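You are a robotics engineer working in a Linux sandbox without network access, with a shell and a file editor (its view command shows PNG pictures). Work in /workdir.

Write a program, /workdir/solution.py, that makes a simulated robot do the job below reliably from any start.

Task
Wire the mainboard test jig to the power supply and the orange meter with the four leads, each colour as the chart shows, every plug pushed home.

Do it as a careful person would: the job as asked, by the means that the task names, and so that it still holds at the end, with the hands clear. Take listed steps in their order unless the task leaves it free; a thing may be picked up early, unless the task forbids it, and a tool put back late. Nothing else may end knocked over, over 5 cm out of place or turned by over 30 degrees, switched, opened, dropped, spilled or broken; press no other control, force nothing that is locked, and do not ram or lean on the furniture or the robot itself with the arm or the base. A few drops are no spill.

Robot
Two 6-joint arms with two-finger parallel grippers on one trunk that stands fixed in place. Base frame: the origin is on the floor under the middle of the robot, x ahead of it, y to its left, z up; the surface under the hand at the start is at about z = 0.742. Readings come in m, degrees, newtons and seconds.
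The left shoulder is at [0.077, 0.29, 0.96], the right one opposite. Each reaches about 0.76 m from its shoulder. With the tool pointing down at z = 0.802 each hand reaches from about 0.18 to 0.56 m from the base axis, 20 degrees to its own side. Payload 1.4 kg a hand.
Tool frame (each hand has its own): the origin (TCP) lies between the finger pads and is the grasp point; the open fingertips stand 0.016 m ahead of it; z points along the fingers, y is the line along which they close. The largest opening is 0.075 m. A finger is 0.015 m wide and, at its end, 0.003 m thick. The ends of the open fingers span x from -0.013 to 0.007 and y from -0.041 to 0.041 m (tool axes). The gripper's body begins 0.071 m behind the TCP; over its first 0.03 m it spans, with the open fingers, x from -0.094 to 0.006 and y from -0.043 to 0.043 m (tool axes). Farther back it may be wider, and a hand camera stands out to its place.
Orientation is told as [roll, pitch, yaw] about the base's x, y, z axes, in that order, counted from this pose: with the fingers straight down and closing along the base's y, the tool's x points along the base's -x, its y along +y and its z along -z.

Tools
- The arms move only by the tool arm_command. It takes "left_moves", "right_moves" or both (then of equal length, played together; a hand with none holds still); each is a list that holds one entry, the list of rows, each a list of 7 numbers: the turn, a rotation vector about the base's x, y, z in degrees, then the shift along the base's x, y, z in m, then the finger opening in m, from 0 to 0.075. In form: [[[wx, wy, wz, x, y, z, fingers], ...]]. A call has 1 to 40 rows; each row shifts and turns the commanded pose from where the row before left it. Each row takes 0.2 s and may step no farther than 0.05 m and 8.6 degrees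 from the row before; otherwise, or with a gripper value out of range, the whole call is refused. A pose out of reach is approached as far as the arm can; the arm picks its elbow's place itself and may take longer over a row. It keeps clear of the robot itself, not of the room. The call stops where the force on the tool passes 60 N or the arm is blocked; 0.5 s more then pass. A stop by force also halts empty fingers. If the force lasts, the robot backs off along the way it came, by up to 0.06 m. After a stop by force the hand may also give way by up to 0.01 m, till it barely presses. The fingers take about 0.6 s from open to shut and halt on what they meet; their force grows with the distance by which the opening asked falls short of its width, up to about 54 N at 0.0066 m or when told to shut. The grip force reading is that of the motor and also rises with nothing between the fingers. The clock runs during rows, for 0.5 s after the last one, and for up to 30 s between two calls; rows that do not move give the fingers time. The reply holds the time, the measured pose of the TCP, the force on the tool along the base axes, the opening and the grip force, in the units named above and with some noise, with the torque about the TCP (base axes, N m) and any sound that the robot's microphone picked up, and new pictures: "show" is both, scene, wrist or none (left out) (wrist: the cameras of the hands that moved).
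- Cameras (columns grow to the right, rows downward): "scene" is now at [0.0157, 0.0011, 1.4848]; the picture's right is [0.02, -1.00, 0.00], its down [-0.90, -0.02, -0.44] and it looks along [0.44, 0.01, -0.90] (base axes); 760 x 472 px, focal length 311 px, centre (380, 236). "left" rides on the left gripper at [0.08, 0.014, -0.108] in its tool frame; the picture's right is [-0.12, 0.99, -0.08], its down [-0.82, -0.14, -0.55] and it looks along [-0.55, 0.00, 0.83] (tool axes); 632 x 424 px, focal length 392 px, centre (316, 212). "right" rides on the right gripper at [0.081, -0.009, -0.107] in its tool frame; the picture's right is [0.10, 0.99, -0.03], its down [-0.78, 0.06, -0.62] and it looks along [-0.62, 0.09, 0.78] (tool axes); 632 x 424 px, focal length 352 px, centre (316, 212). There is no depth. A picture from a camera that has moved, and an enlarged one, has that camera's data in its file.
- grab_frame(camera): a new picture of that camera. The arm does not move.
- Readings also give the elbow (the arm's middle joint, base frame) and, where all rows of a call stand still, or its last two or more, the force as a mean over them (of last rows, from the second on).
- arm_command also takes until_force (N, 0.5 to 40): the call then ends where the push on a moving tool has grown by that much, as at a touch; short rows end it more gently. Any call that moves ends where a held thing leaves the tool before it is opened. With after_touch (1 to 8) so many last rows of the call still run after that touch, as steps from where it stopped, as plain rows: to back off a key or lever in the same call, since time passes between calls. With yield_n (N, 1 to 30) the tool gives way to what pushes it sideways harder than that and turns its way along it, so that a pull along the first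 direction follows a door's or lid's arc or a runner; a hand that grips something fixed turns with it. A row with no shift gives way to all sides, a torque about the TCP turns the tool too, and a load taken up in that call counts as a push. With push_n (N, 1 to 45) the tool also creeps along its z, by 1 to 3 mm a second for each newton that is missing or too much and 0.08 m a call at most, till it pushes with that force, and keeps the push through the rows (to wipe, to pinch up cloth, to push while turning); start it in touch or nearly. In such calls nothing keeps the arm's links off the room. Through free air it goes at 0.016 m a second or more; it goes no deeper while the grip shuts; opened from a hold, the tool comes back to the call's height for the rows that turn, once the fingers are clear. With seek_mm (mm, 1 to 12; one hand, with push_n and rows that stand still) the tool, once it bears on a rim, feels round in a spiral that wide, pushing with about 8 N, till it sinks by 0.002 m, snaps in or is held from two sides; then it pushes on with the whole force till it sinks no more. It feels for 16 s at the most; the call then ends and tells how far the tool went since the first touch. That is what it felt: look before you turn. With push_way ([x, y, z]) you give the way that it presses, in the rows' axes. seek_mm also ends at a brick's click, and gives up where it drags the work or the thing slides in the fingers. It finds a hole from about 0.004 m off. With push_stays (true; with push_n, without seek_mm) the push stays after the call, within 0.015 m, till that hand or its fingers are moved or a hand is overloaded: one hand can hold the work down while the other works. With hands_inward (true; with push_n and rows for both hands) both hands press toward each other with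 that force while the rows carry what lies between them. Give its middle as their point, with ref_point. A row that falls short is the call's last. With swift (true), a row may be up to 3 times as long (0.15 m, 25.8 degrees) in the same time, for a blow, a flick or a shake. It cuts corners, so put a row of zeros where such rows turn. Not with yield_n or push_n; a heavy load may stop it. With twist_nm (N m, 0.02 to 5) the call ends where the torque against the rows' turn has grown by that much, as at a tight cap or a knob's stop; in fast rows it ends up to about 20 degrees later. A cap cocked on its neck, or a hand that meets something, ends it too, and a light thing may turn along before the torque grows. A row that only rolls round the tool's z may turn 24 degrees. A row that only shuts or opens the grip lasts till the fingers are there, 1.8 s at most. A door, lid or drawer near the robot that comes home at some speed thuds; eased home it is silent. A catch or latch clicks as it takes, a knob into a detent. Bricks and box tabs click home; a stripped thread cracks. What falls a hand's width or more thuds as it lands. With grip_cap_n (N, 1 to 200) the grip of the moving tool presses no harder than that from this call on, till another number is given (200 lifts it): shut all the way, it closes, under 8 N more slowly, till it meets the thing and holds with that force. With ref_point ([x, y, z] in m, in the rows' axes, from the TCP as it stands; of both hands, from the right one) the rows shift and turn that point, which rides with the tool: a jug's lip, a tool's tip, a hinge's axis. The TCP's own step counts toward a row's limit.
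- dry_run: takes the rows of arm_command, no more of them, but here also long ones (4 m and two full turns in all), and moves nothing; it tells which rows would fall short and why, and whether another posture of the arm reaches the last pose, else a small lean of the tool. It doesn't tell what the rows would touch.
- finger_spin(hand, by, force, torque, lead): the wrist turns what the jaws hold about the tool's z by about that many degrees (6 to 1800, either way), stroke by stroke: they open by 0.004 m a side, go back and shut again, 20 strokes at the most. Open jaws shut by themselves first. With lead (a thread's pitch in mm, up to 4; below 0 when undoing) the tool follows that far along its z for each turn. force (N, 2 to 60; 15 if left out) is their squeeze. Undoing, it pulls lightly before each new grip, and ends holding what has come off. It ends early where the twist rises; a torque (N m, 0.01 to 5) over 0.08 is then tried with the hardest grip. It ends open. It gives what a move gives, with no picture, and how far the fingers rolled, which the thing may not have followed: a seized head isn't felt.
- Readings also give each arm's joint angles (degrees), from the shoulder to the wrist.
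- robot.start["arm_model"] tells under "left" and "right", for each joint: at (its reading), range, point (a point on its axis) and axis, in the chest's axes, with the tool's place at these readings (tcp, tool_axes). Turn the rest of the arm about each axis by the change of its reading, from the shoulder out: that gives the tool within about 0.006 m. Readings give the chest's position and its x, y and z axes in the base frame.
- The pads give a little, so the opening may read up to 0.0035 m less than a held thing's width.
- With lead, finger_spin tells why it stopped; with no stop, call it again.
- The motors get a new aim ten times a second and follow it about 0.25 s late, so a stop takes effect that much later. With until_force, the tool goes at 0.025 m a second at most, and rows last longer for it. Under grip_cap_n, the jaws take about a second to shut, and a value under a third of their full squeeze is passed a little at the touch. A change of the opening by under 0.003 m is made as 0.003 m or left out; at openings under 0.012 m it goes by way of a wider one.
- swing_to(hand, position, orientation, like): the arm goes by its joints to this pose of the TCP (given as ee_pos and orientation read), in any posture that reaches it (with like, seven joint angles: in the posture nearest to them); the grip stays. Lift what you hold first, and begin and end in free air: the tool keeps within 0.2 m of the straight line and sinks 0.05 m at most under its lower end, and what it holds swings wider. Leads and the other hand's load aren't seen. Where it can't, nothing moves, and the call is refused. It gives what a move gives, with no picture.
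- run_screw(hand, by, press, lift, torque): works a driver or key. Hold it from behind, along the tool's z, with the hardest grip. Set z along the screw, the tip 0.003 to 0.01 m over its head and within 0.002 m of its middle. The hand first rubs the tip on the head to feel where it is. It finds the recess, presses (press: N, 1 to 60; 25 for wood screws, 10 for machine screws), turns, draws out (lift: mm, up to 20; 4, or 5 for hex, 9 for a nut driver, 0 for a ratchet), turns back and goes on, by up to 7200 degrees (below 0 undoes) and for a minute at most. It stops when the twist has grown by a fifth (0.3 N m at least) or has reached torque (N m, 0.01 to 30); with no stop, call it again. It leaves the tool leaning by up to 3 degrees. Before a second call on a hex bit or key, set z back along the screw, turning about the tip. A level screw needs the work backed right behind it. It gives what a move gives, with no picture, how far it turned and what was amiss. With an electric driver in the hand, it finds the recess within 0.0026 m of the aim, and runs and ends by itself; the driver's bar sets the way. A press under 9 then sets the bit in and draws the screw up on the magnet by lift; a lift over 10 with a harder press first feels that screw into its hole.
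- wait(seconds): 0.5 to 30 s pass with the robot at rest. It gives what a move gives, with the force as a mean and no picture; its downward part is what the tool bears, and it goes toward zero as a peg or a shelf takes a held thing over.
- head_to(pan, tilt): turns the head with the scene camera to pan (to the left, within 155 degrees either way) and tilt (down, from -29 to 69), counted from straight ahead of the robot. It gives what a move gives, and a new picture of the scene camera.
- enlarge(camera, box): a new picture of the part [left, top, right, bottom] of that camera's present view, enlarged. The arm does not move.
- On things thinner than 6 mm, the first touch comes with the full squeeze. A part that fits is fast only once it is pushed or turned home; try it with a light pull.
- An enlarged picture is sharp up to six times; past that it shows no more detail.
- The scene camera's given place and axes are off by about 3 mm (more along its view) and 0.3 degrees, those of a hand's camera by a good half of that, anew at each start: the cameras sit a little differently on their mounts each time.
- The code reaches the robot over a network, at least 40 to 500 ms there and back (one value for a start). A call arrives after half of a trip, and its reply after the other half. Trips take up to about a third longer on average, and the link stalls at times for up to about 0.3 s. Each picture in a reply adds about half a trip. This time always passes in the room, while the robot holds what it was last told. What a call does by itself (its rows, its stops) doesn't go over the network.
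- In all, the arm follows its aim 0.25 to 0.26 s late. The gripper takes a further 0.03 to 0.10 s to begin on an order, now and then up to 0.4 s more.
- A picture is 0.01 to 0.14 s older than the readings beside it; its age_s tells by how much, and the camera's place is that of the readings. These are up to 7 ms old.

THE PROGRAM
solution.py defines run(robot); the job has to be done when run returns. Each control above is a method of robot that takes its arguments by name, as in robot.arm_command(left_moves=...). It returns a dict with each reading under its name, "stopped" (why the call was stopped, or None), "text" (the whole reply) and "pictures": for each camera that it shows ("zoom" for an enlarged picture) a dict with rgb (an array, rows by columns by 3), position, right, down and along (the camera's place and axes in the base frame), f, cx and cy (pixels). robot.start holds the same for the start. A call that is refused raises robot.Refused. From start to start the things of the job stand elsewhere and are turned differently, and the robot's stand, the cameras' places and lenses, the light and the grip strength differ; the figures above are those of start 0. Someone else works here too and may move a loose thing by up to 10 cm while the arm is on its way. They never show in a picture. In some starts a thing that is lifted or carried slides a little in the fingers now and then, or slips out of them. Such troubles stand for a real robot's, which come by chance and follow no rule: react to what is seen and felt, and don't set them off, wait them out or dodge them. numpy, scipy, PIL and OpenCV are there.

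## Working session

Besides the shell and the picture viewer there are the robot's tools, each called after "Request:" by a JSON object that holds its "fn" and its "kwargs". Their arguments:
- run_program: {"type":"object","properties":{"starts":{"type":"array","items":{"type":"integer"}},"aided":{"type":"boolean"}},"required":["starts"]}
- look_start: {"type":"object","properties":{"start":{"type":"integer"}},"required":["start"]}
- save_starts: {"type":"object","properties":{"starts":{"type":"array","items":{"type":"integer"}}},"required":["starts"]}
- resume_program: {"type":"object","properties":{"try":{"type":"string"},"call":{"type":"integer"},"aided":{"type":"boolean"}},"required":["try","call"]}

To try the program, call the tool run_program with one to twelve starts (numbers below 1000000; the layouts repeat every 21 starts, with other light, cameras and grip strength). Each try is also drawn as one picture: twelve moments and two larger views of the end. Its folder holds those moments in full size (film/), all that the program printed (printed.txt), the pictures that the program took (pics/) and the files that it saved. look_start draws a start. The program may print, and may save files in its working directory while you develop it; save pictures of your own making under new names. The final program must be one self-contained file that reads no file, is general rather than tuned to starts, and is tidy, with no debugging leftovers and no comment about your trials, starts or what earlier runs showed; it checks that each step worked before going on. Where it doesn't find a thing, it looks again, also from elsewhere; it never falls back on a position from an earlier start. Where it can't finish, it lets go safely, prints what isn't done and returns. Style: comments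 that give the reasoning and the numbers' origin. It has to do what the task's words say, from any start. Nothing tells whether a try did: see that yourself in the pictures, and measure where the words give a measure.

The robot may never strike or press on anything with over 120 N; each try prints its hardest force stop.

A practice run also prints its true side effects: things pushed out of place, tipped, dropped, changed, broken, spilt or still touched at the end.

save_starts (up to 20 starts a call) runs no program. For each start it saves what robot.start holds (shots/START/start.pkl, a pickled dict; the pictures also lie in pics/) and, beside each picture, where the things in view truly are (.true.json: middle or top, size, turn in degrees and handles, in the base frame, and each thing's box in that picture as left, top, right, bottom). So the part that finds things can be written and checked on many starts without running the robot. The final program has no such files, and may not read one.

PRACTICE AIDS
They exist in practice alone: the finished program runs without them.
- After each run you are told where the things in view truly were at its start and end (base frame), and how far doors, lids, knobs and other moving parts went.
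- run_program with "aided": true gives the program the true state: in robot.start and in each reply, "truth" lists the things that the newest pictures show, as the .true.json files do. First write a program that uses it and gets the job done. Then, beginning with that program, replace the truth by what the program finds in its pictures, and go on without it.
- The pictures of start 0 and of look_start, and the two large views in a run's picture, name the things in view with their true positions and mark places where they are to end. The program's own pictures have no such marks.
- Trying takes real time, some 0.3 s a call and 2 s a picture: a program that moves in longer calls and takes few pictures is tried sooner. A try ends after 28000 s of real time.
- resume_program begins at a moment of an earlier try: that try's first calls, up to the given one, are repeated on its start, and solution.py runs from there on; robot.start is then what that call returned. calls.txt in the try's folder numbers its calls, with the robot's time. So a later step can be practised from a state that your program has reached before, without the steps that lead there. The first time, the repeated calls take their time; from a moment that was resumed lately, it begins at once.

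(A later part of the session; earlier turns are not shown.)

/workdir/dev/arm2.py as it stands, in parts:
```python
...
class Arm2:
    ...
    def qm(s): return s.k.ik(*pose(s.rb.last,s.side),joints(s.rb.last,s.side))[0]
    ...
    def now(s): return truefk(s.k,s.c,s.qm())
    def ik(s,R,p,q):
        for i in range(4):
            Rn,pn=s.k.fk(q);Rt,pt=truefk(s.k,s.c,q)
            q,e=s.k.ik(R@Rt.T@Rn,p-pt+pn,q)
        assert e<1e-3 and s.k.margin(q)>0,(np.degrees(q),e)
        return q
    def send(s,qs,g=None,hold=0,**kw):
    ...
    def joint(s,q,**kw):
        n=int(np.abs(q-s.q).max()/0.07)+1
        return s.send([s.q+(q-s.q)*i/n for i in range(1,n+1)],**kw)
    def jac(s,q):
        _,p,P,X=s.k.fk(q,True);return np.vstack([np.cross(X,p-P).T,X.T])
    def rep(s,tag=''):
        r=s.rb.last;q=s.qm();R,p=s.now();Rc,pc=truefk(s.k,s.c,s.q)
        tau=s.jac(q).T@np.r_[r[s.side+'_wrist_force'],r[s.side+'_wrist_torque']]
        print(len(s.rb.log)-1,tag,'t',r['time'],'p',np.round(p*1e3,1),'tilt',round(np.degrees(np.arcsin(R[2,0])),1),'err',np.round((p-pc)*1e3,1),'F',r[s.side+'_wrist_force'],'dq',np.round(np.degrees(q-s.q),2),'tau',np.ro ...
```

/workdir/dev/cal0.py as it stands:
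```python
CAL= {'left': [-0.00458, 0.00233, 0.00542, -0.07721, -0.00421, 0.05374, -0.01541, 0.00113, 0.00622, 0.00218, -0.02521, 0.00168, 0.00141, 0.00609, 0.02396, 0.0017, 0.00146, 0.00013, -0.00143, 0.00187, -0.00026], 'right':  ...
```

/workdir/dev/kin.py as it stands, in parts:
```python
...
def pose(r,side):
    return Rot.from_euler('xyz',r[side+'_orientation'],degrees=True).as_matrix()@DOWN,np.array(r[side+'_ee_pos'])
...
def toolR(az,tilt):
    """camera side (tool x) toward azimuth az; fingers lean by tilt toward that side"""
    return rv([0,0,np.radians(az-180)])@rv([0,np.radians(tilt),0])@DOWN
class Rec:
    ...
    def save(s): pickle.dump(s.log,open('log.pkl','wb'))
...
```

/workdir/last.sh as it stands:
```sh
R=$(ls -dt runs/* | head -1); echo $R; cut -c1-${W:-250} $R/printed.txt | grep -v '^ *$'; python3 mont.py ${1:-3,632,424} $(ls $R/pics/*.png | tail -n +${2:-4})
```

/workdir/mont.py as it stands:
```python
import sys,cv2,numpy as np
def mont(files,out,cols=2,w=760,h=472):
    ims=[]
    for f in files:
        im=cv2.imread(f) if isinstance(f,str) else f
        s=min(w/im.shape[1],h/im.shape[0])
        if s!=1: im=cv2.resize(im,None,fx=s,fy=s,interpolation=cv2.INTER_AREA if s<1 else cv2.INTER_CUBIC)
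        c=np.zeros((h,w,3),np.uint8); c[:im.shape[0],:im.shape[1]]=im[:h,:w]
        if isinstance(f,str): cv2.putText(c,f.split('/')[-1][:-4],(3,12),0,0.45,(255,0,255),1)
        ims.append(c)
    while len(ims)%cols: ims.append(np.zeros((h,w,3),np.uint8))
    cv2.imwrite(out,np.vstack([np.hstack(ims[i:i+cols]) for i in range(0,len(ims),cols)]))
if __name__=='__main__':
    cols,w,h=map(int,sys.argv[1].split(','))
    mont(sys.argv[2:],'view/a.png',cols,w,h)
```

View /workdir/view/a.png

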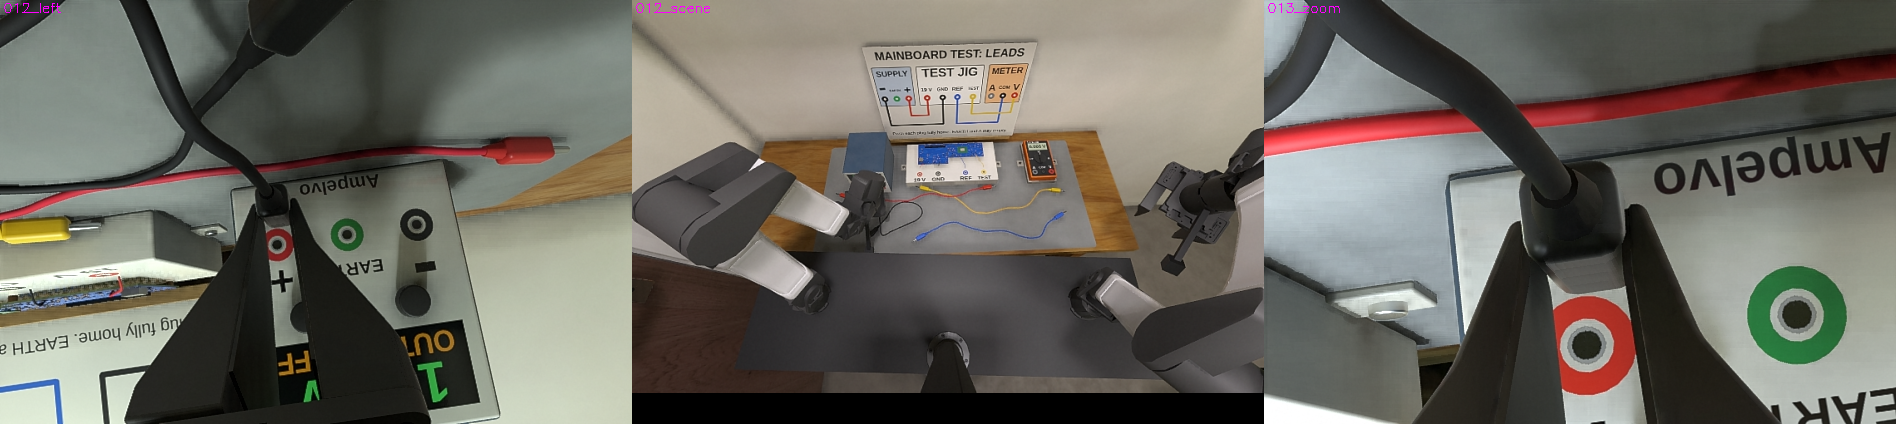

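```bash
cd /workdir && cat > dev/e10.py <<'EOF'
def tr(rb,r,name='black banana'):
    print('   TRUTH',[(t['centre'],t.get('yaw'),t.get('tilt')) for t in r.get('truth',[]) if name in t['name'] or 'supply' in t['name']])
K=np.array([230,230,230,14,14,11.])
def run(robot):
    np.set_printoptions(precision=4,suppress=True,linewidth=250)
    rb=Rec(robot); A=Arm2(rb,'left',CAL['left']);A.g=0
    R=toolR(183,-45);A.q=A.ik(R,[0.327,0.207,0.792],A.q)
    p=np.array([0.3275,0.2067,0.7988]);u=np.array([.9986,.052,0]);tip=u*0.0425-[0,0,0.011]
    def load(q,F): return A.jac(q).T@np.r_[F,np.cross(tip,F)]/K
    qd=A.ik(R,p,A.q);A.send([qd])
    for i in range(6):
        e=A.now()[1]-p
        if np.linalg.norm(e[1:])<0.0004:break
        A.send([A.q+0.7*(qd-A.qm())])
    A.rep(f'== it{i}');b=A.q-qd
    r=rb.enlarge(camera='left',box=[170,130,380,271]);tr(rb,r)
    for F in (2,4,6,8,10,12,14,16,18,20,22,24,26,28):
        pz=p+u*((A.now()[1]-p)@u)
        if (pz-p)@u>0.045:break
        q=A.ik(R,pz,A.q)
        r=A.send([q+b+load(q,u*F)],hold=2);A.rep(F);snap='snap' in r['text']
        r=rb.grab_frame(camera='left');tr(rb,r)
        if snap:break
    rb.save()
    print(' '*3000)
EOF
cat dev/kin.py dev/arm2.py dev/cal0.py dev/e10.py > solution.py
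```

```text
(no output)
```

Request:
{"fn": "resume_program", "kwargs": {"try": "014_start0", "call": 9, "aided": true}}

```text
start 0: the program ran to its end; ended at 36 s after 20 calls; force stops 0; side effects: rig black lead b is still touched; picture: runs/015_start0/film.png
truly, at the start (base frame, m): red patch lead middle [0.354, 0.104, 0.746]; red banana plug middle [0.37, 0.329, 0.748], turned -29.0 degrees; red banana plug middle [0.407, -0.123, 0.748], turned 12.0 degrees; yellow patch lead middle [0.354, -0.127, 0.746]; yellow banana plug middle [0.399, 0.093, 0.748], turned -15.0 degrees; yellow banana plug middle [0.399, -0.341, 0.748], turned -5.0 degrees; black patch lead middle [0.28, 0.0, 0.746]; black banana plug middle [0.246, 0.223, 0.748], turned 17.0 degrees; black banana plug middle [0.23, -0.222, 0.748], turned -9.0 degrees; blue patch lead middle [0.266, -0.128, 0.745]; blue banana plug middle [0.234, 0.092, 0.748], turned 33.0 degrees; blue banana plug middle [0.318, -0.337, 0.748], turned 33.0 degrees; small power supply middle [0.447, 0.247, 0.806], turned -87.0 degrees; orange meter middle [0.504, -0.289, 0.76], turned -86.0 degrees
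truly, at the end (base frame, m): red patch lead middle [0.368, 0.108, 0.746]; red banana plug middle [0.368, 0.342, 0.748], turned -15.0 degrees; red banana plug middle [0.407, -0.123, 0.748], turned 12.0 degrees; yellow patch lead middle [0.354, -0.127, 0.746]; yellow banana plug middle [0.399, 0.093, 0.748], turned -15.0 degrees; yellow banana plug middle [0.399, -0.341, 0.748], turned -5.0 degrees; black patch lead middle [0.321, 0.154, 0.766]; black banana plug middle [0.395, 0.199, 0.805], turned 94.0 degrees; blue patch lead middle [0.265, -0.128, 0.745]; blue banana plug middle [0.234, 0.092, 0.748], turned 32.0 degrees; blue banana plug middle [0.317, -0.336, 0.748], turned 32.0 degrees; small power supply middle [0.473, 0.25, 0.806], turned -76.0 degrees; orange meter middle [0.504, -0.289, 0.76], turned -86.0 degrees
```

```bash
cd /workdir && cat runs/014_start0/calls.txt | cut -c1-100; bash last.sh 4,474,318 3
```

```text
1 4.2 s arm_command
2 8.4 s arm_command
3 10.0 s arm_command
4 11.3 s arm_command
5 13.4 s arm_command
6 14.7 s arm_command
7 18.8 s arm_command
8 20.0 s arm_command
9 21.4 s arm_command
10 21.7 s enlarge
runs/015_start0
7 == it5 t 27.5 p [326.5 205.7 798.6] tilt -44.7 err [-5.7  1.6 -1.9] F [0.4, 0.2, -0.3] dq [ 0.22 -0.49  0.67  0.73  0.06  0.4 ] tau [-0.06  0.02 -0.06 -0.03  0.01 -0.02] g 0.0109 53.9
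   TRUTH [([0.244, 0.231, 0.748], 55.0, 90), ([0.346, 0.208, 0.778], 93.0, 89), ([0.447, 0.247, 0.806], -87.0, 0)]
9 2 t 28.9 p [330.9 204.1 802.9] tilt -46.5 err [-7.2  1.7 -2.6] F [2.1, 0.5, -1.1] dq [ 0.3  -0.57  1.01  0.51 -0.    0.32] tau [-0.26  0.08 -0.39 -0.15  0.09 -0.09] g 0.0109 53.8
   TRUTH [([0.244, 0.231, 0.748], 55.0, 90), ([0.351, 0.206, 0.783], 93.0, 91), ([0.447, 0.247, 0.806], -87.0, 0)]
11 4 t 30.3 p [341.5 202.1 807.5] tilt -47.7 err [-7.7  0.9 -3.3] F [-4.5, -0.2, 2.0] dq [ 0.41 -0.55  0.52  1.66  0.05  0.76] tau [ 0.45  0.    1.11  0.48 -0.15  0.06] g 0.0109 53.7
   TRUTH [([0.244, 0.231, 0.748], 55.0, 90), ([0.361, 0.203, 0.788], 94.0, 92), ([0.447, 0.247, 0.806], -87.0, 0)]
13 6 t 31.7 p [343.3 204.1 802.3] tilt -45.7 err [-23.3   3.5 -14.1] F [-13.0, 0.2, 5.0] dq [ 0.29 -0.76  1.34  4.81 -1.7   0.67] tau [ 1.12  0.45  3.76  1.73 -0.4   0.04] g 0.0109 53.7
   TRUTH [([0.244, 0.231, 0.748], 55.0, 90), ([0.361, 0.204, 0.782], 93.0, 90), ([0.447, 0.247, 0.806], -87.0, 0)]
15 8 t 33.1 p [343.7 204.  802.5] tilt -45.4 err [-31.4   4.5 -19.8] F [-13.8, -0.7, 4.4] dq [ 0.28 -1.    1.77  6.62 -2.58  0.72] tau [ 1.42  0.66  4.03  1.86 -0.56  0.1 ] g 0.0109 54.4
   TRUTH [([0.244, 0.231, 0.748], 55.0, 90), ([0.361, 0.204, 0.782], 92.0, 90), ([0.447, 0.247, 0.806], -87.0, 0)]
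17 10 t 34.6 p [347.4 202.7 804.6] tilt -46.2 err [-34.5   4.4 -23.6] F [-10.0, 0.2, 0.7] dq [ 0.41 -0.89  1.78  7.6  -2.81  0.73] tau [ 0.92  1.53  3.93  2.   -0.52 -0.04] g 0.0109 54.0
   TRUTH [([0.244, 0.231, 0.748], 55.0, 90), ([0.365, 0.203, 0.784], 92.0, 90), ([0.45, 0.247, 0.806], -85.0, 0)]
19 12 t 36.0 p [375.1 199.3 822.9] tilt -52.1 err [-16.7   1.7 -11.7] F [-4.7, -0.8, 1.1] dq [ 0.02 -0.83  1.01  3.95 -1.71  0.71] tau [ 0.74  0.41  1.49  0.76 -0.31 -0.03] g 0.0109 54.0
   TRUTH [([0.244, 0.231, 0.748], 57.0, 90), ([0.395, 0.199, 0.805], 94.0, 97), ([0.473, 0.25, 0.806], -76.0, 0)]
```

View /workdir/view/a.png

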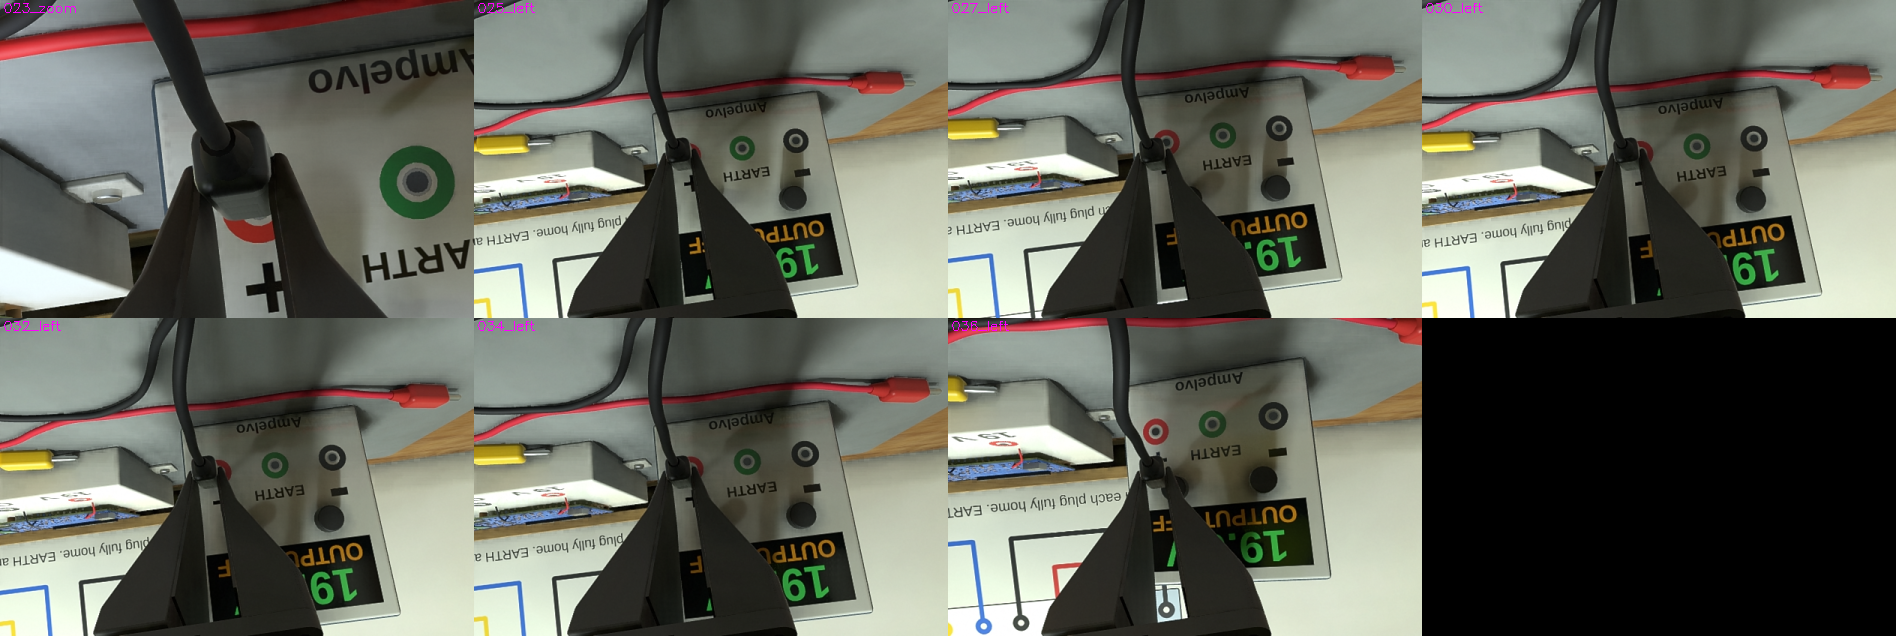

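```bash
cd /workdir && cat > dev/e11.py <<'EOF'
def tr(rb,r,name='black banana'):
    print('   TRUTH',[(t['centre'],t.get('yaw'),t.get('tilt')) for t in r.get('truth',[]) if (name in t['name'] and t['centre'][2]>.76) or 'supply' in t['name']])
K=np.array([230,230,230,14,14,11.])
def run(robot):
    np.set_printoptions(precision=4,suppress=True,linewidth=250)
    rb=Rec(robot); A=Arm2(rb,'left',CAL['left']);A.g=0
    R=toolR(183,-44);A.q=A.ik(toolR(183,-45),[0.327,0.207,0.792],A.q)
    p0=np.array([0.3275,0.2067,0.7984]);u=np.array([.9986,.052,0]);tip=u*0.0425-[0,0,0.011]
    def load(q,F): return A.jac(q).T@np.r_[F,np.cross(tip,F)]/K
    qd=A.ik(R,p0,A.q);A.send([qd])
    for d in (0,0,0,0,1.5,3,4,5,6,7,8,9,10,11):
        q1=A.ik(R,p0+u*d/1e3,A.q)
        r=A.send([A.q+0.7*(qd-A.qm())+q1-qd]);qd=q1;A.rep(f'd{d}');tr(rb,r)
    b=A.q-qd
    for F in np.arange(1,25,1.):
        pz=p0+u*((A.now()[1]-p0)@u)
        if (pz-p0)@u>0.04:break
        q=A.ik(R,pz,A.q)
        r=A.send([q+b+load(q,u*F)],hold=2);A.rep(F);snap='snap' in r['text']
        tr(rb,r)
        if snap:break
    r=rb.grab_frame(camera='left')
    rb.save()
    print(' '*3000)
EOF
cat dev/kin.py dev/arm2.py dev/cal0.py dev/e11.py > solution.py
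```

```text
(no output)
```

Request:
{"fn": "resume_program", "kwargs": {"try": "014_start0", "call": 9, "aided": true}}

```text
start 0: the program ran to its end; ended at 47 s after 26 calls; force stops 0; side effects: rig black lead b is still touched; picture: runs/016_start0/film.png
truly, at the start (base frame, m): red patch lead middle [0.354, 0.104, 0.746]; red banana plug middle [0.37, 0.329, 0.748], turned -29.0 degrees; red banana plug middle [0.407, -0.123, 0.748], turned 12.0 degrees; yellow patch lead middle [0.354, -0.127, 0.746]; yellow banana plug middle [0.399, 0.093, 0.748], turned -15.0 degrees; yellow banana plug middle [0.399, -0.341, 0.748], turned -5.0 degrees; black patch lead middle [0.28, 0.0, 0.746]; black banana plug middle [0.246, 0.223, 0.748], turned 17.0 degrees; black banana plug middle [0.23, -0.222, 0.748], turned -9.0 degrees; blue patch lead middle [0.266, -0.128, 0.745]; blue banana plug middle [0.234, 0.092, 0.748], turned 33.0 degrees; blue banana plug middle [0.318, -0.337, 0.748], turned 33.0 degrees; small power supply middle [0.447, 0.247, 0.806], turned -87.0 degrees; orange meter middle [0.504, -0.289, 0.76], turned -86.0 degrees
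truly, at the end (base frame, m): red patch lead middle [0.368, 0.108, 0.746]; red banana plug middle [0.368, 0.342, 0.748], turned -16.0 degrees; red banana plug middle [0.407, -0.123, 0.748], turned 12.0 degrees; yellow patch lead middle [0.354, -0.127, 0.746]; yellow banana plug middle [0.399, 0.093, 0.748], turned -15.0 degrees; yellow banana plug middle [0.399, -0.341, 0.748], turned -5.0 degrees; black patch lead middle [0.315, 0.16, 0.759]; black banana plug middle [0.39, 0.204, 0.788], turned 93.0 degrees; blue patch lead middle [0.265, -0.128, 0.745]; blue banana plug middle [0.234, 0.092, 0.748], turned 32.0 degrees; blue banana plug middle [0.317, -0.336, 0.748], turned 32.0 degrees; small power supply middle [0.472, 0.249, 0.812], turned -81.0 degrees; orange meter middle [0.504, -0.289, 0.76], turned -86.0 degrees
```

```bash
cd /workdir && W=190 bash last.sh 4,474,318 3
```

```text
runs/016_start0
2 d0 t 23.3 p [326.1 208.1 797.5] tilt -44.0 err [-3.6  3.5 -2.7] F [0.5, -0.5, -1.2] dq [-0.18  0.1   1.09 -1.03  0.27  0.25] tau [ 0.08  0.21 -0.02 -0.01 -0.09  0.03] g 0.0109 54.3
   TRUTH [([0.345, 0.21, 0.777], 93.0, 88), ([0.447, 0.247, 0.806], -87.0, 0)]
3 d0 t 24.1 p [326.4 206.3 798.2] tilt -43.9 err [-4.3  2.7 -2.6] F [-1.1, 1.4, -1.5] dq [ 0.03  0.01  1.1  -0.86  0.26  0.22] tau [-0.24  0.65  1.01  0.47  0.05 -0.06] g 0.0109 53.6
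   TRUTH [([0.345, 0.209, 0.778], 93.0, 88), ([0.447, 0.247, 0.806], -87.0, 0)]
4 d0 t 25.0 p [326.7 206.3 799. ] tilt -44.0 err [-4.8  2.4 -2. ] F [0.2, 0.8, -2.8] dq [ 0.18 -0.23  1.13 -0.65  0.38  0.29] tau [-0.25  0.71  0.65  0.27  0.05  0.01] g 0.0109 54.1
   TRUTH [([0.346, 0.208, 0.779], 93.0, 88), ([0.447, 0.247, 0.806], -87.0, 0)]
5 d0 t 25.8 p [328.3 206.4 799.7] tilt -44.1 err [-3.7  2.2 -0.9] F [-1.8, 1.5, 1.1] dq [ 0.1  -0.42  0.96 -0.43  0.35  0.2 ] tau [-0.23  0.03  0.67  0.3   0.17 -0.06] g 0.0109 53.8
   TRUTH [([0.347, 0.208, 0.779], 93.0, 89), ([0.447, 0.247, 0.806], -87.0, 0)]
6 d1.5 t 26.7 p [328.3 207.3 798. ] tilt -43.7 err [-4.7  2.8 -1.6] F [-1.8, -0.5, 0.6] dq [ 0.05 -0.39  0.91 -0.03  0.38  0.47] tau [ 0.23  0.08  0.47  0.23 -0.08  0.05] g 0.0109 54.5
   TRUTH [([0.347, 0.208, 0.778], 93.0, 88), ([0.447, 0.247, 0.806], -87.0, 0)]
7 d3 t 27.5 p [329.6 206.3 798.1] tilt -43.7 err [-5.4  2.1 -1.7] F [-1.6, -0.2, 1.0] dq [ 0.23 -0.43  0.81  0.36  0.41  0.65] tau [ 0.16 -0.06  0.33  0.16 -0.05  0.04] g 0.0109 53.9
   TRUTH [([0.348, 0.207, 0.778], 93.0, 88), ([0.447, 0.247, 0.806], -87.0, 0)]
8 d4 t 28.3 p [331.1 206.1 798.5] tilt -43.8 err [-5.6  1.4 -1.6] F [-0.7, 1.2, -1.1] dq [ 0.3  -0.5   0.72  0.58  0.31  0.67] tau [-0.28  0.51  0.77  0.38  0.12 -0.05] g 0.0109 54.1
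   TRUTH [([0.35, 0.207, 0.778], 93.0, 88), ([0.447, 0.247, 0.806], -87.0, 0)]
9 d5 t 29.2 p [331.9 206.2 798.2] tilt -44.0 err [-6.1  0.9 -1.8] F [-1.7, 0.5, 1.3] dq [ 0.43 -0.47  0.86  0.36  0.37  0.89] tau [ 0.02 -0.05  0.46  0.23  0.01 -0.01] g 0.0109 54.2
   TRUTH [([0.351, 0.207, 0.778], 93.0, 88), ([0.447, 0.247, 0.806], -87.0, 0)]
10 d6 t 30.1 p [332.6 208.4 798.2] tilt -44.0 err [-6.8  2.5 -2. ] F [-1.7, 0.0, -0.3] dq [ 0.25 -0.61  1.15  0.2   0.41  0.81] tau [ 0.13  0.34  0.72  0.35 -0.07  0.01] g 0.0109 54.1
   TRUTH [([0.351, 0.209, 0.778], 93.0, 88), ([0.447, 0.247, 0.806], -87.0, 0)]
11 d7 t 31.0 p [335.8 206.8 799.4] tilt -44.2 err [-5.2  1.8 -0.9] F [0.7, -1.8, 0.0] dq [ 0.17 -0.66  0.96  0.16  0.28  0.67] tau [ 0.38 -0.2  -0.57 -0.26 -0.19  0.1 ] g 0.0109 53.8
   TRUTH [([0.355, 0.207, 0.779], 93.0, 89), ([0.447, 0.247, 0.806], -87.0, 0)]
12 d8 t 31.9 p [334.9 207.  799. ] tilt -44.1 err [-6.2  1.8 -0.6] F [0.2, -1.5, -0.5] dq [ 0.3  -0.89  1.17  0.15  0.39  0.78] tau [ 0.38 -0.02 -0.26 -0.14 -0.25  0.1 ] g 0.0109 54.0
   TRUTH [([0.354, 0.208, 0.779], 93.0, 89), ([0.447, 0.247, 0.806], -87.0, 0)]
13 d9 t 32.7 p [335.4 208.1 797.3] tilt -43.9 err [-7.1  2.7 -1.8] F [-2.7, -0.2, 0.6] dq [ 0.14 -0.72  1.47 -0.28  0.18  0.59] tau [ 0.24  0.31  0.95  0.49 -0.12  0.04] g 0.0109 53.6
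   TRUTH [([0.354, 0.209, 0.777], 93.0, 88), ([0.447, 0.247, 0.806], -87.0, 0)]
14 d10 t 33.5 p [338.4 207.6 798.7] tilt -44.2 err [-5.8  2.8 -1.2] F [-2.1, -0.5, 1.3] dq [-0.02 -0.7   1.45 -0.6   0.09  0.41] tau [ 0.29 -0.07  0.43  0.21 -0.11  0.05] g 0.0109 54.3
   TRUTH [([0.357, 0.208, 0.779], 93.0, 89), ([0.447, 0.247, 0.806], -87.0, 0)]
15 d11 t 34.4 p [338.7 207.1 798.7] tilt -44.2 err [-5.9  2.5 -1. ] F [-1.8, 0.1, 1.4] dq [ 0.04 -0.74  1.59 -0.86  0.1   0.42] tau [ 0.14 -0.07  0.43  0.23 -0.04 -0.02] g 0.0109 53.3
   TRUTH [([0.358, 0.208, 0.779], 93.0, 89), ([0.447, 0.247, 0.806], -87.0, 0)]
16 1.0 t 35.6 p [341.9 205.9 800.8] tilt -44.4 err [-6.5  2.  -1.4] F [-0.5, 0.6, -2.1] dq [ 0.05 -0.79  1.01  0.52 -0.12  0.44] tau [-0.09  0.64  0.72  0.31  0.01 -0.05] g 0.0109 54.4
   TRUTH [([0.361, 0.207, 0.78], 93.0, 89), ([0.447, 0.247, 0.806], -87.0, 0)]
17 2.0 t 36.9 p [343.3 206.6 798. ] tilt -43.6 err [-11.9   3.3  -6.7] F [-4.4, 1.7, -0.2] dq [ 0.1  -0.27  0.91  1.89 -0.43  0.35] tau [-0.15  0.91  2.12  1.06  0.02 -0.  ] g 0.0109 53.9
   TRUTH [([0.361, 0.207, 0.777], 93.0, 88), ([0.447, 0.247, 0.806], -87.0, 0)]
18 3.0 t 38.1 p [344.3 207.  798.1] tilt -43.5 err [-15.8   4.4  -9.3] F [-3.3, -1.4, -1.5] dq [ 0.06 -0.35  1.02  2.92 -0.71  0.48] tau [ 0.71  0.94  1.48  0.77 -0.46  0.05] g 0.0109 54.2
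   TRUTH [([0.362, 0.208, 0.777], 93.0, 88), ([0.447, 0.247, 0.806], -87.0, 0)]
19 4.0 t 39.4 p [344.8 207.  798.3] tilt -43.4 err [-19.8   4.9 -11.8] F [-3.9, 1.3, -3.4] dq [ 0.02 -0.48  1.19  3.87 -1.2   0.43] tau [ 0.    1.75  2.63  1.31 -0.19 -0.03] g 0.0109 53.8
   TRUTH [([0.362, 0.208, 0.777], 93.0, 88), ([0.447, 0.247, 0.806], -87.0, 0)]
20 5.0 t 40.6 p [344.9 206.7 798.3] tilt -43.3 err [-23.7   5.4 -14.5] F [-5.4, 1.7, -1.5] dq [ 0.21 -0.48  1.19  5.01 -1.23  0.54] tau [-0.04  1.59  2.96  1.54 -0.12 -0.03] g 0.0109 54.4
   TRUTH [([0.362, 0.208, 0.777], 93.0, 87), ([0.447, 0.247, 0.806], -87.0, 0)]
21 6.0 t 41.9 p [345.3 206.8 798.7] tilt -43.3 err [-26.9   6.1 -16.9] F [-3.0, -0.5, -5.4] dq [ 0.1  -0.51  1.27  5.85 -1.67  0.5 ] tau [ 0.4   2.25  2.62  1.4  -0.45  0.  ] g 0.0109 54.0
   TRUTH [([0.362, 0.208, 0.777], 93.0, 87), ([0.447, 0.247, 0.806], -87.0, 0)]
22 7.0 t 43.1 p [345.9 206.2 798.4] tilt -43.4 err [-30.1   6.1 -20. ] F [-4.9, -1.0, -3.7] dq [ 0.21 -0.34  1.4   6.39 -1.93  0.54] tau [ 0.73  2.1   2.95  1.6  -0.59  0.01] g 0.0109 53.4
   TRUTH [([0.363, 0.207, 0.777], 93.0, 87), ([0.447, 0.247, 0.806], -86.0, 0)]
23 8.0 t 44.3 p [348.3 204.1 799.9] tilt -44.0 err [-31.6   4.6 -21.5] F [-4.4, -1.9, -3.5] dq [ 0.29 -0.37  1.56  6.5  -2.43  0.63] tau [ 0.98  1.86  2.51  1.37 -0.69  0.03] g 0.0109 54.1
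   TRUTH [([0.365, 0.204, 0.779], 92.0, 88), ([0.449, 0.246, 0.807], -85.0, 1)]
24 9.0 t 45.6 p [359.2 202.  806.8] tilt -46.2 err [-26.3   2.8 -17.6] F [0.5, -1.0, -4.9] dq [ 0.25 -0.62  1.4   5.53 -2.25  0.6 ] tau [ 0.3   1.61  1.12  0.69 -0.45  0.04] g 0.0109 54.3
   TRUTH [([0.377, 0.202, 0.786], 93.0, 90), ([0.46, 0.246, 0.811], -83.0, 4)]
25 10.0 t 46.8 p [372.  204.1 808.4] tilt -46.7 err [-28.    4.4 -19.4] F [-4.6, -1.2, -3.9] dq [-0.19 -0.73  1.75  5.6  -2.72  0.37] tau [ 0.85  2.    2.74  1.42 -0.65  0.09] g 0.0109 54.4
   TRUTH [([0.39, 0.204, 0.788], 93.0, 91), ([0.472, 0.249, 0.812], -81.0, 5)]
```

```bash
cd /workdir && cat > dev/e12.py <<'EOF'
def tr(rb,r,name='black banana'):
    print('   TRUTH',[(t['centre'],t.get('yaw'),t.get('tilt')) for t in r.get('truth',[]) if (name in t['name'] and t['centre'][2]>.76) or 'supply' in t['name']])
K=np.array([230,230,230,14,14,11.])
def run(robot):
    np.set_printoptions(precision=4,suppress=True,linewidth=250)
    rb=Rec(robot); A=Arm2(rb,'left',CAL['left']);A.g=0
    R=toolR(183,-44);A.q=A.qm()-np.radians([ 0.04,-0.74,1.59,-0.86,0.1,0.42])
    p0=np.array([0.3275,0.2067,0.7984]);u=np.array([.9986,.052,0]);tip=u*0.0325-[0,0,0.011]
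    def load(q,F): return A.jac(q).T@np.r_[F,np.cross(tip,F)]/K
    b=A.q-A.qm()
    for F in [1,2,3,4,6,8,10,12,14,16,18,20,22,24,26]:
        pz=p0+u*((A.now()[1]-p0)@u)
        if (pz-p0)@u>0.04:break
        q=A.ik(R,pz,A.q)
        r=A.send([q+b+load(q,u*F+[0,0,-DOWNR*max(0,F-1)])],hold=2);A.rep(F);snap='snap' in r['text']
        tr(rb,r)
        if snap or r['stopped']:break
    r=rb.grab_frame(camera='left')
    rb.save()
    print(' '*3000)
DOWNR=1.0
EOF
cat dev/kin.py dev/arm2.py dev/cal0.py dev/e12.py > solution.py
```

```text
(no output)
```

Request:
{"fn": "resume_program", "kwargs": {"try": "016_start0", "call": 24, "aided": true}}

```text
start 0: the program ran to its end; ended at 53 s after 16 calls; force stops 0; side effects: rig black lead b is still touched; picture: runs/017_start0/film.png
truly, at the start (base frame, m): red patch lead middle [0.354, 0.104, 0.746]; red banana plug middle [0.37, 0.329, 0.748], turned -29.0 degrees; red banana plug middle [0.407, -0.123, 0.748], turned 12.0 degrees; yellow patch lead middle [0.354, -0.127, 0.746]; yellow banana plug middle [0.399, 0.093, 0.748], turned -15.0 degrees; yellow banana plug middle [0.399, -0.341, 0.748], turned -5.0 degrees; black patch lead middle [0.28, 0.0, 0.746]; black banana plug middle [0.246, 0.223, 0.748], turned 17.0 degrees; black banana plug middle [0.23, -0.222, 0.748], turned -9.0 degrees; blue patch lead middle [0.266, -0.128, 0.745]; blue banana plug middle [0.234, 0.092, 0.748], turned 33.0 degrees; blue banana plug middle [0.318, -0.337, 0.748], turned 33.0 degrees; small power supply middle [0.447, 0.247, 0.806], turned -87.0 degrees; orange meter middle [0.504, -0.289, 0.76], turned -86.0 degrees
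truly, at the end (base frame, m): red patch lead middle [0.368, 0.108, 0.746]; red banana plug middle [0.368, 0.342, 0.748], turned -16.0 degrees; red banana plug middle [0.407, -0.123, 0.748], turned 12.0 degrees; yellow patch lead middle [0.354, -0.127, 0.746]; yellow banana plug middle [0.399, 0.093, 0.748], turned -15.0 degrees; yellow banana plug middle [0.399, -0.341, 0.748], turned -5.0 degrees; black patch lead middle [0.306, 0.163, 0.753]; black banana plug middle [0.244, 0.231, 0.748], turned 57.0 degrees; black banana plug middle [0.371, 0.208, 0.776], turned 93.0 degrees; blue patch lead middle [0.265, -0.128, 0.745]; blue banana plug middle [0.234, 0.092, 0.748], turned 32.0 degrees; blue banana plug middle [0.317, -0.336, 0.748], turned 32.0 degrees; small power supply middle [0.447, 0.247, 0.806], turned -87.0 degrees; orange meter middle [0.504, -0.289, 0.76], turned -86.0 degrees
```

```bash
cd /workdir && W=190 bash last.sh 4,474,318 3
```

```text
runs/017_start0
1 1 t 35.6 p [341.7 206.2 800.2] tilt -44.1 err [-6.6  2.2 -1.7] F [0.2, -0.8, 0.4] dq [-0.06 -0.75  1.04  0.46 -0.31  0.36] tau [ 0.23 -0.18 -0.29 -0.13 -0.13  0.02] g 0.0109 54.0
   TRUTH [([0.361, 0.207, 0.78], 93.0, 88), ([0.447, 0.247, 0.806], -87.0, 0)]
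2 2 t 36.9 p [343.  206.6 798. ] tilt -43.5 err [-9.2  2.6 -4.5] F [-3.5, 0.1, 0.0] dq [-0.03 -0.43  0.98  1.07 -0.5   0.42] tau [ 0.26  0.54  1.38  0.67 -0.21  0.07] g 0.0109 54.4
   TRUTH [([0.361, 0.207, 0.778], 93.0, 88), ([0.447, 0.247, 0.806], -87.0, 0)]
3 3 t 38.1 p [343.6 206.9 797.8] tilt -43.4 err [-11.    3.   -5.3] F [-4.4, 0.6, -0.3] dq [ 0.09 -0.49  1.05  1.5  -0.39  0.45] tau [ 0.19  0.77  1.86  0.88 -0.12  0.03] g 0.0109 53.6
   TRUTH [([0.362, 0.207, 0.777], 93.0, 88), ([0.447, 0.247, 0.806], -87.0, 0)]
4 4 t 39.4 p [343.9 207.  797.7] tilt -43.3 err [-12.4   3.2  -6. ] F [-1.7, -0.4, -1.1] dq [ 0.09 -0.57  1.1   1.86 -0.55  0.36] tau [ 0.22  0.58  0.88  0.44 -0.16  0.06] g 0.0109 54.1
   TRUTH [([0.362, 0.208, 0.777], 93.0, 88), ([0.447, 0.247, 0.806], -87.0, 0)]
5 6 t 40.6 p [344.3 207.1 797.8] tilt -43.3 err [-14.5   3.6  -7.1] F [-4.1, 0.2, -1.2] dq [ 0.14 -0.65  1.13  2.47 -0.6   0.43] tau [ 0.3   1.08  2.    1.02 -0.24  0.01] g 0.0109 54.1
   TRUTH [([0.362, 0.208, 0.777], 93.0, 88), ([0.447, 0.247, 0.806], -87.0, 0)]
6 8 t 41.9 p [345.3 207.2 797.6] tilt -43.3 err [-16.    3.9  -8.4] F [-0.8, -0.4, 0.1] dq [ 0.16 -0.56  1.07  3.01 -0.67  0.49] tau [ 0.16  0.29  0.44  0.33 -0.15  0.02] g 0.0109 54.1
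   TRUTH [([0.363, 0.208, 0.777], 93.0, 88), ([0.447, 0.247, 0.806], -87.0, 0)]
7 10 t 43.1 p [346.1 207.4 797.2] tilt -43.3 err [-18.4   4.4 -10. ] F [-4.5, -0.3, 1.4] dq [ 0.13 -0.6   1.27  3.35 -0.89  0.56] tau [ 0.46  0.38  1.49  0.78 -0.21  0.01] g 0.0109 54.4
   TRUTH [([0.364, 0.208, 0.776], 93.0, 88), ([0.447, 0.247, 0.806], -87.0, 0)]
8 12 t 44.3 p [346.8 207.4 797.3] tilt -43.4 err [-20.6   4.6 -11.1] F [-6.4, -1.2, 0.5] dq [ 0.08 -0.73  1.5   3.6  -1.19  0.59] tau [ 0.86  0.77  2.18  1.06 -0.46  0.11] g 0.0109 54.3
   TRUTH [([0.364, 0.208, 0.776], 93.0, 88), ([0.447, 0.247, 0.806], -87.0, 0)]
9 14 t 45.6 p [347.3 207.4 797.2] tilt -43.3 err [-22.9   4.8 -12.5] F [-6.8, -0.2, 3.4] dq [ 0.1  -0.82  1.55  4.23 -1.44  0.56] tau [ 0.6   0.12  1.89  0.95 -0.23  0.07] g 0.0109 53.9
   TRUTH [([0.365, 0.208, 0.776], 93.0, 88), ([0.447, 0.247, 0.806], -87.0, 0)]
10 16 t 46.8 p [348.2 207.7 797.3] tilt -43.3 err [-24.6   5.3 -13.5] F [-11.1, 0.8, 5.6] dq [ 0.11 -0.89  1.52  4.89 -1.47  0.53] tau [ 0.72  0.17  3.18  1.56 -0.18 -0.  ] g 0.0109 53.8
   TRUTH [([0.365, 0.208, 0.776], 93.0, 88), ([0.447, 0.247, 0.806], -87.0, 0)]
11 18 t 48.0 p [350.6 207.6 797.2] tilt -43.6 err [-25.1   5.4 -14.9] F [-8.3, 0.6, 3.9] dq [ 0.14 -0.65  1.5   4.93 -1.43  0.52] tau [ 0.59  0.34  2.58  1.33 -0.24 -0.04] g 0.0109 54.2
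   TRUTH [([0.368, 0.208, 0.776], 93.0, 88), ([0.447, 0.247, 0.806], -87.0, 0)]
12 20 t 49.3 p [352.5 208.1 797.2] tilt -43.4 err [-27.9   5.9 -16.1] F [-10.3, -3.1, 6.2] dq [ 0.12 -0.87  1.57  5.79 -1.65  0.56] tau [ 1.79 -0.4   2.07  1.03 -0.7   0.14] g 0.0109 54.2
   TRUTH [([0.369, 0.208, 0.776], 93.0, 88), ([0.447, 0.247, 0.806], -87.0, 0)]
13 22 t 50.5 p [353.3 208.  797.5] tilt -43.3 err [-31.    5.8 -17.1] F [-16.9, -0.2, 9.1] dq [ 0.23 -1.2   1.77  6.54 -1.83  0.61] tau [ 1.5  -0.15  4.35  2.1  -0.42  0.06] g 0.0109 54.0
   TRUTH [([0.37, 0.208, 0.776], 93.0, 87), ([0.447, 0.247, 0.806], -87.0, 0)]
14 24 t 51.8 p [354.5 208.5 797.2] tilt -43.1 err [-32.6   6.4 -18.6] F [-22.3, -0.5, 13.3] dq [ 0.17 -1.17  1.61  7.36 -2.04  0.32] tau [ 2.05 -0.81  5.21  2.42 -0.53  0.12] g 0.0109 53.7
   TRUTH [([0.371, 0.208, 0.776], 93.0, 87), ([0.447, 0.247, 0.806], -87.0, 0)]
15 26 t 53.0 p [354.8 208.3 796.3] tilt -43.2 err [-35.6   6.3 -20.9] F [-23.2, 0.4, 18.0] dq [ 0.44 -1.08  1.96  7.41 -1.9   0.32] tau [ 1.87 -2.03  4.59  2.08 -0.25  0.08] g 0.0109 53.9
   TRUTH [([0.371, 0.208, 0.776], 93.0, 89), ([0.447, 0.247, 0.806], -87.0, 0)]Traceback (most recent call last):
  File "/workdir/mont.py", line 15, in <module>
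    mont(sys.argv[2:],'view/a.png',cols,w,h)
    ~~~~^^^^^^^^^^^^^^^^^^^^^^^^^^^^^^^^^^^^
  File "/workdir/mont.py", line 12, in mont
    cv2.imwrite(out,np.vstack([np.hstack(ims[i:i+cols]) for i in range(0,len(ims),cols)]))
                    ~~~~~~~~~^^^^^^^^^^^^^^^^^^^^^^^^^^^^^^^^^^^^^^^^^^^^^^^^^^^^^^^^^^^^
    return _nx.concatenate(arrs, 0, dtype=dtype, casting=casting)
           ~~~~~~~~~~~~~~~^^^^^^^^^^^^^^^^^^^^^^^^^^^^^^^^^^^^^^^
ValueError: need at least one array to concatenate
```

```bash
cd /workdir && ls runs/017_start0/* | head -40; python3 mont.py 2,1000,640 runs/017_start0/pics/*left.png $(ls runs/017_start0/film/*.png | tail -2)
```

```text
runs/017_start0/calls.txt
runs/017_start0/film.png
runs/017_start0/log.pkl
runs/017_start0/printed.txt
runs/017_start0/solution.py

runs/017_start0/film:
00_15s.png
01_20s.png
02_20s.png
03_25s.png
04_30s.png
05_36s.png
06_36s.png
07_42s.png
08_48s.png
09_53s.png
10_53s.png
11_53s.png

runs/017_start0/pics:
051_left.json
051_left.png
```

View /workdir/runs/017_start0/film.png

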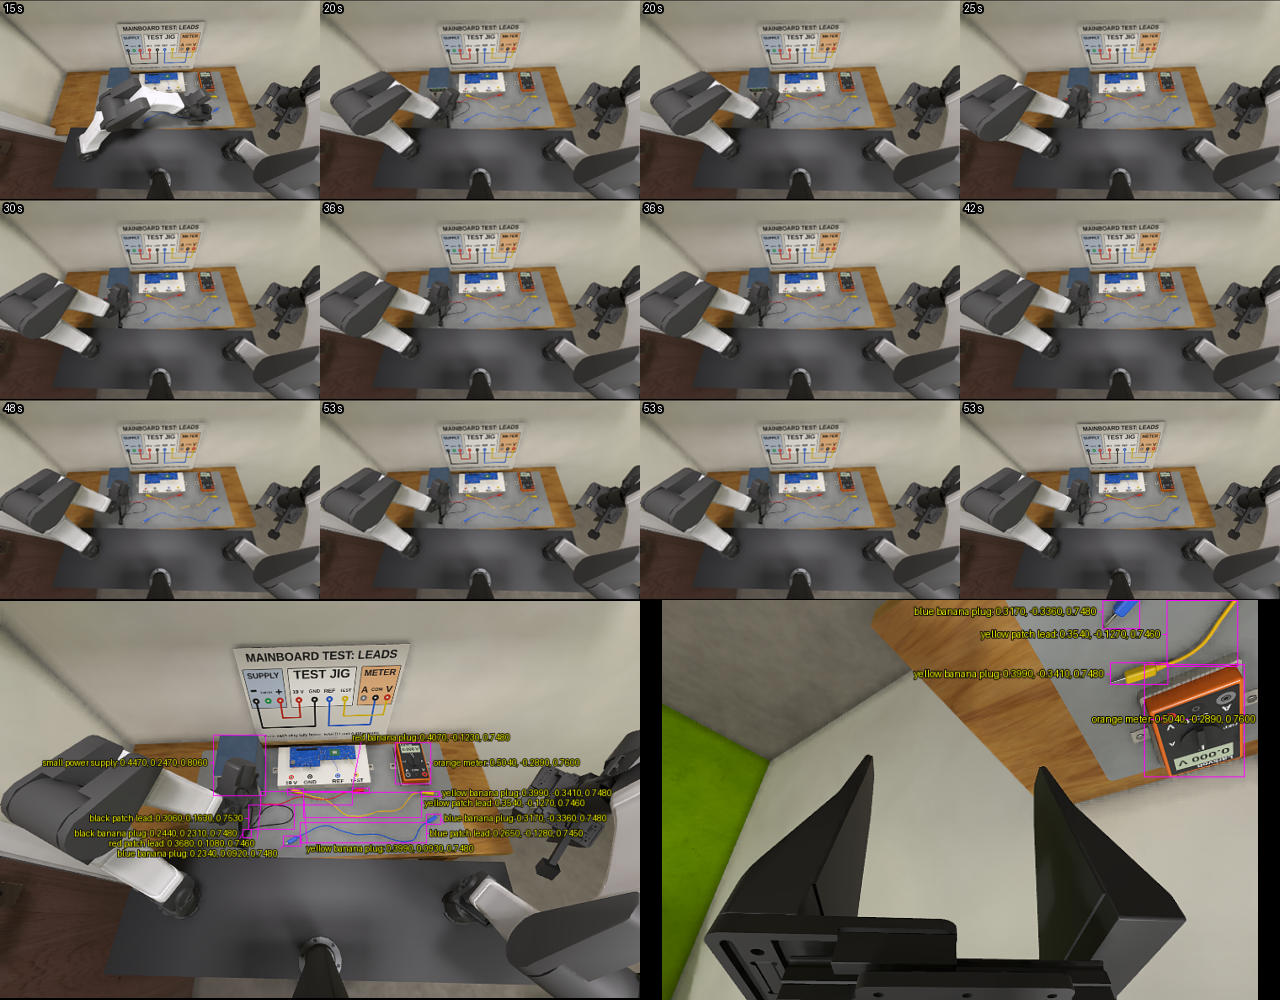

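```bash
cd /workdir && python3 - <<'EOF'
s=open('dev/e12.py').read()
s=s.replace("    b=A.q-A.qm()\n","""    b=A.q-A.qm()
    B=Arm2(rb,'right',CAL['right']);r=B.joint(B.ik(toolR(270,-45),np.array([0.35,0.05,0.85]),np.radians([30,20,100,30,90,0])),show='wrist')
    P=r['pictures']['right'];Rr,tt=pose(r,'right');Rt,pt=B.now();X=tt+Rr@Rt.T@(np.array([0.37,0.208,0.79])-pt)
    d=X-P['position'];z=d@P['along'];U,V=P['cx']+P['f']*(d@P['right'])/z,P['cy']+P['f']*(d@P['down'])/z
    box=[int(U-63),int(V-42),int(U+63),int(V+42)]
""").replace("        tr(rb,r)\n","        tr(rb,r)\n        if F in(2,12,18,22,26,30) or snap: rb.enlarge(camera='right',box=box)\n").replace("24,26]","24,26,28,30]")
open('dev/e12.py','w').write(s)
EOF
cat dev/kin.py dev/arm2.py dev/cal0.py dev/e12.py > solution.py
```

```text
(no output)
```

Request:
{"fn": "resume_program", "kwargs": {"try": "016_start0", "call": 24, "aided": true}}

```text
start 0: the program ran to its end; ended at 62 s after 25 calls; force stops 0; side effects: rig black lead b is still touched; picture: runs/018_start0/film.png
truly, at the start (base frame, m): red patch lead middle [0.354, 0.104, 0.746]; red banana plug middle [0.37, 0.329, 0.748], turned -29.0 degrees; red banana plug middle [0.407, -0.123, 0.748], turned 12.0 degrees; yellow patch lead middle [0.354, -0.127, 0.746]; yellow banana plug middle [0.399, 0.093, 0.748], turned -15.0 degrees; yellow banana plug middle [0.399, -0.341, 0.748], turned -5.0 degrees; black patch lead middle [0.28, 0.0, 0.746]; black banana plug middle [0.246, 0.223, 0.748], turned 17.0 degrees; black banana plug middle [0.23, -0.222, 0.748], turned -9.0 degrees; blue patch lead middle [0.266, -0.128, 0.745]; blue banana plug middle [0.234, 0.092, 0.748], turned 33.0 degrees; blue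 banana plug middle [0.318, -0.337, 0.748], turned 33.0 degrees; small power supply middle [0.447, 0.247, 0.806], turned -87.0 degrees; orange meter middle [0.504, -0.289, 0.76], turned -86.0 degrees
truly, at the end (base frame, m): red patch lead middle [0.368, 0.108, 0.746]; red banana plug middle [0.368, 0.342, 0.748], turned -16.0 degrees; red banana plug middle [0.407, -0.123, 0.748], turned 12.0 degrees; yellow patch lead middle [0.354, -0.127, 0.746]; yellow banana plug middle [0.399, 0.093, 0.748], turned -15.0 degrees; yellow banana plug middle [0.399, -0.341, 0.748], turned -5.0 degrees; black patch lead middle [0.307, 0.163, 0.753]; black banana plug middle [0.244, 0.231, 0.748], turned 57.0 degrees; black banana plug middle [0.372, 0.208, 0.776], turned 93.0 degrees; blue patch lead middle [0.265, -0.128, 0.745]; blue banana plug middle [0.234, 0.092, 0.748], turned 32.0 degrees; blue banana plug middle [0.317, -0.336, 0.748], turned 32.0 degrees; small power supply middle [0.447, 0.247, 0.806], turned -87.0 degrees; orange meter middle [0.504, -0.289, 0.76], turned -86.0 degrees
```

```bash
cd /workdir && W=130 bash last.sh 3,632,424 1 | tail -22
```

```text
9 10 t 48.2 p [344.7 207.4 797.4] tilt -43.4 err [-18.4   4.5  -9.8] F [-2.1, -0.4, -0.8] dq [ 0.06 -0.69  1.42  3.1  -1.07  0.38]
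   TRUTH [([0.363, 0.208, 0.777], 93.0, 88), ([0.447, 0.247, 0.806], -87.0, 0)]
10 12 t 49.5 p [345.8 207.3 797.5] tilt -43.4 err [-20.2   4.6 -11. ] F [-2.8, -0.5, -2.0] dq [ 0.02 -0.73  1.43  3.63 -1.29  0.46
   TRUTH [([0.364, 0.208, 0.777], 93.0, 88), ([0.447, 0.247, 0.806], -87.0, 0)]
12 14 t 50.9 p [346.8 207.5 797.6] tilt -43.4 err [-22.4   4.9 -12.1] F [-5.3, 1.1, 0.8] dq [ 0.05 -0.86  1.54  4.15 -1.47  0.34] 
   TRUTH [([0.364, 0.208, 0.776], 93.0, 88), ([0.447, 0.247, 0.806], -87.0, 0)]
13 16 t 52.1 p [347.6 207.8 797.3] tilt -43.4 err [-24.7   5.4 -13.6] F [-8.2, -0.5, 3.6] dq [ 0.09 -0.88  1.67  4.61 -1.51  0.41]
   TRUTH [([0.365, 0.208, 0.776], 93.0, 88), ([0.447, 0.247, 0.806], -87.0, 0)]
14 18 t 53.4 p [348.2 207.7 797.4] tilt -43.4 err [-27.    5.5 -14.8] F [-11.2, -0.4, 4.3] dq [ 0.26 -0.99  1.72  5.26 -1.45  0.51
   TRUTH [([0.365, 0.208, 0.776], 93.0, 88), ([0.447, 0.247, 0.806], -87.0, 0)]
16 20 t 54.8 p [350.1 207.8 797.6] tilt -43.5 err [-27.8   5.8 -15.7] F [-9.0, -0.7, 3.0] dq [ 0.01 -1.    1.71  5.58 -1.94  0.51]
   TRUTH [([0.367, 0.208, 0.776], 93.0, 88), ([0.447, 0.247, 0.806], -87.0, 0)]
17 22 t 56.0 p [352.5 207.9 797.3] tilt -43.7 err [-29.4   6.  -17.3] F [-13.0, 0.5, 4.9] dq [ 0.11 -0.88  1.86  5.64 -1.93  0.26]
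   TRUTH [([0.369, 0.208, 0.776], 93.0, 88), ([0.447, 0.247, 0.806], -87.0, 0)]
19 24 t 57.5 p [354.1 208.4 796.7] tilt -43.4 err [-32.3   6.4 -19.1] F [-20.7, 0.1, 17.0] dq [ 0.11 -0.98  1.88  6.57 -2.11  0.43
   TRUTH [([0.371, 0.208, 0.776], 93.0, 88), ([0.447, 0.247, 0.806], -87.0, 0)]
20 26 t 58.7 p [355.  208.3 797. ] tilt -43.2 err [-35.    6.3 -20.2] F [-24.5, 1.2, 16.2] dq [ 0.31 -1.2   1.81  7.66 -2.03  0.53
   TRUTH [([0.371, 0.208, 0.776], 93.0, 88), ([0.447, 0.247, 0.806], -87.0, 0)]
22 28 t 60.2 p [355.  208.9 796.2] tilt -43.0 err [-37.9   7.  -22.2] F [-25.4, -1.9, 22.8] dq [ 0.27 -1.25  2.01  8.18 -2.31  0.2
   TRUTH [([0.371, 0.208, 0.776], 93.0, 88), ([0.447, 0.247, 0.806], -87.0, 0)]
23 30 t 61.5 p [355.7 208.5 795.9] tilt -43.0 err [-39.2   6.8 -23.8] F [-25.4, 1.2, 19.7] dq [ 0.35 -1.13  1.92  8.69 -2.4   0.26
   TRUTH [([0.372, 0.208, 0.776], 93.0, 89), ([0.447, 0.247, 0.806], -87.0, 0)]
```

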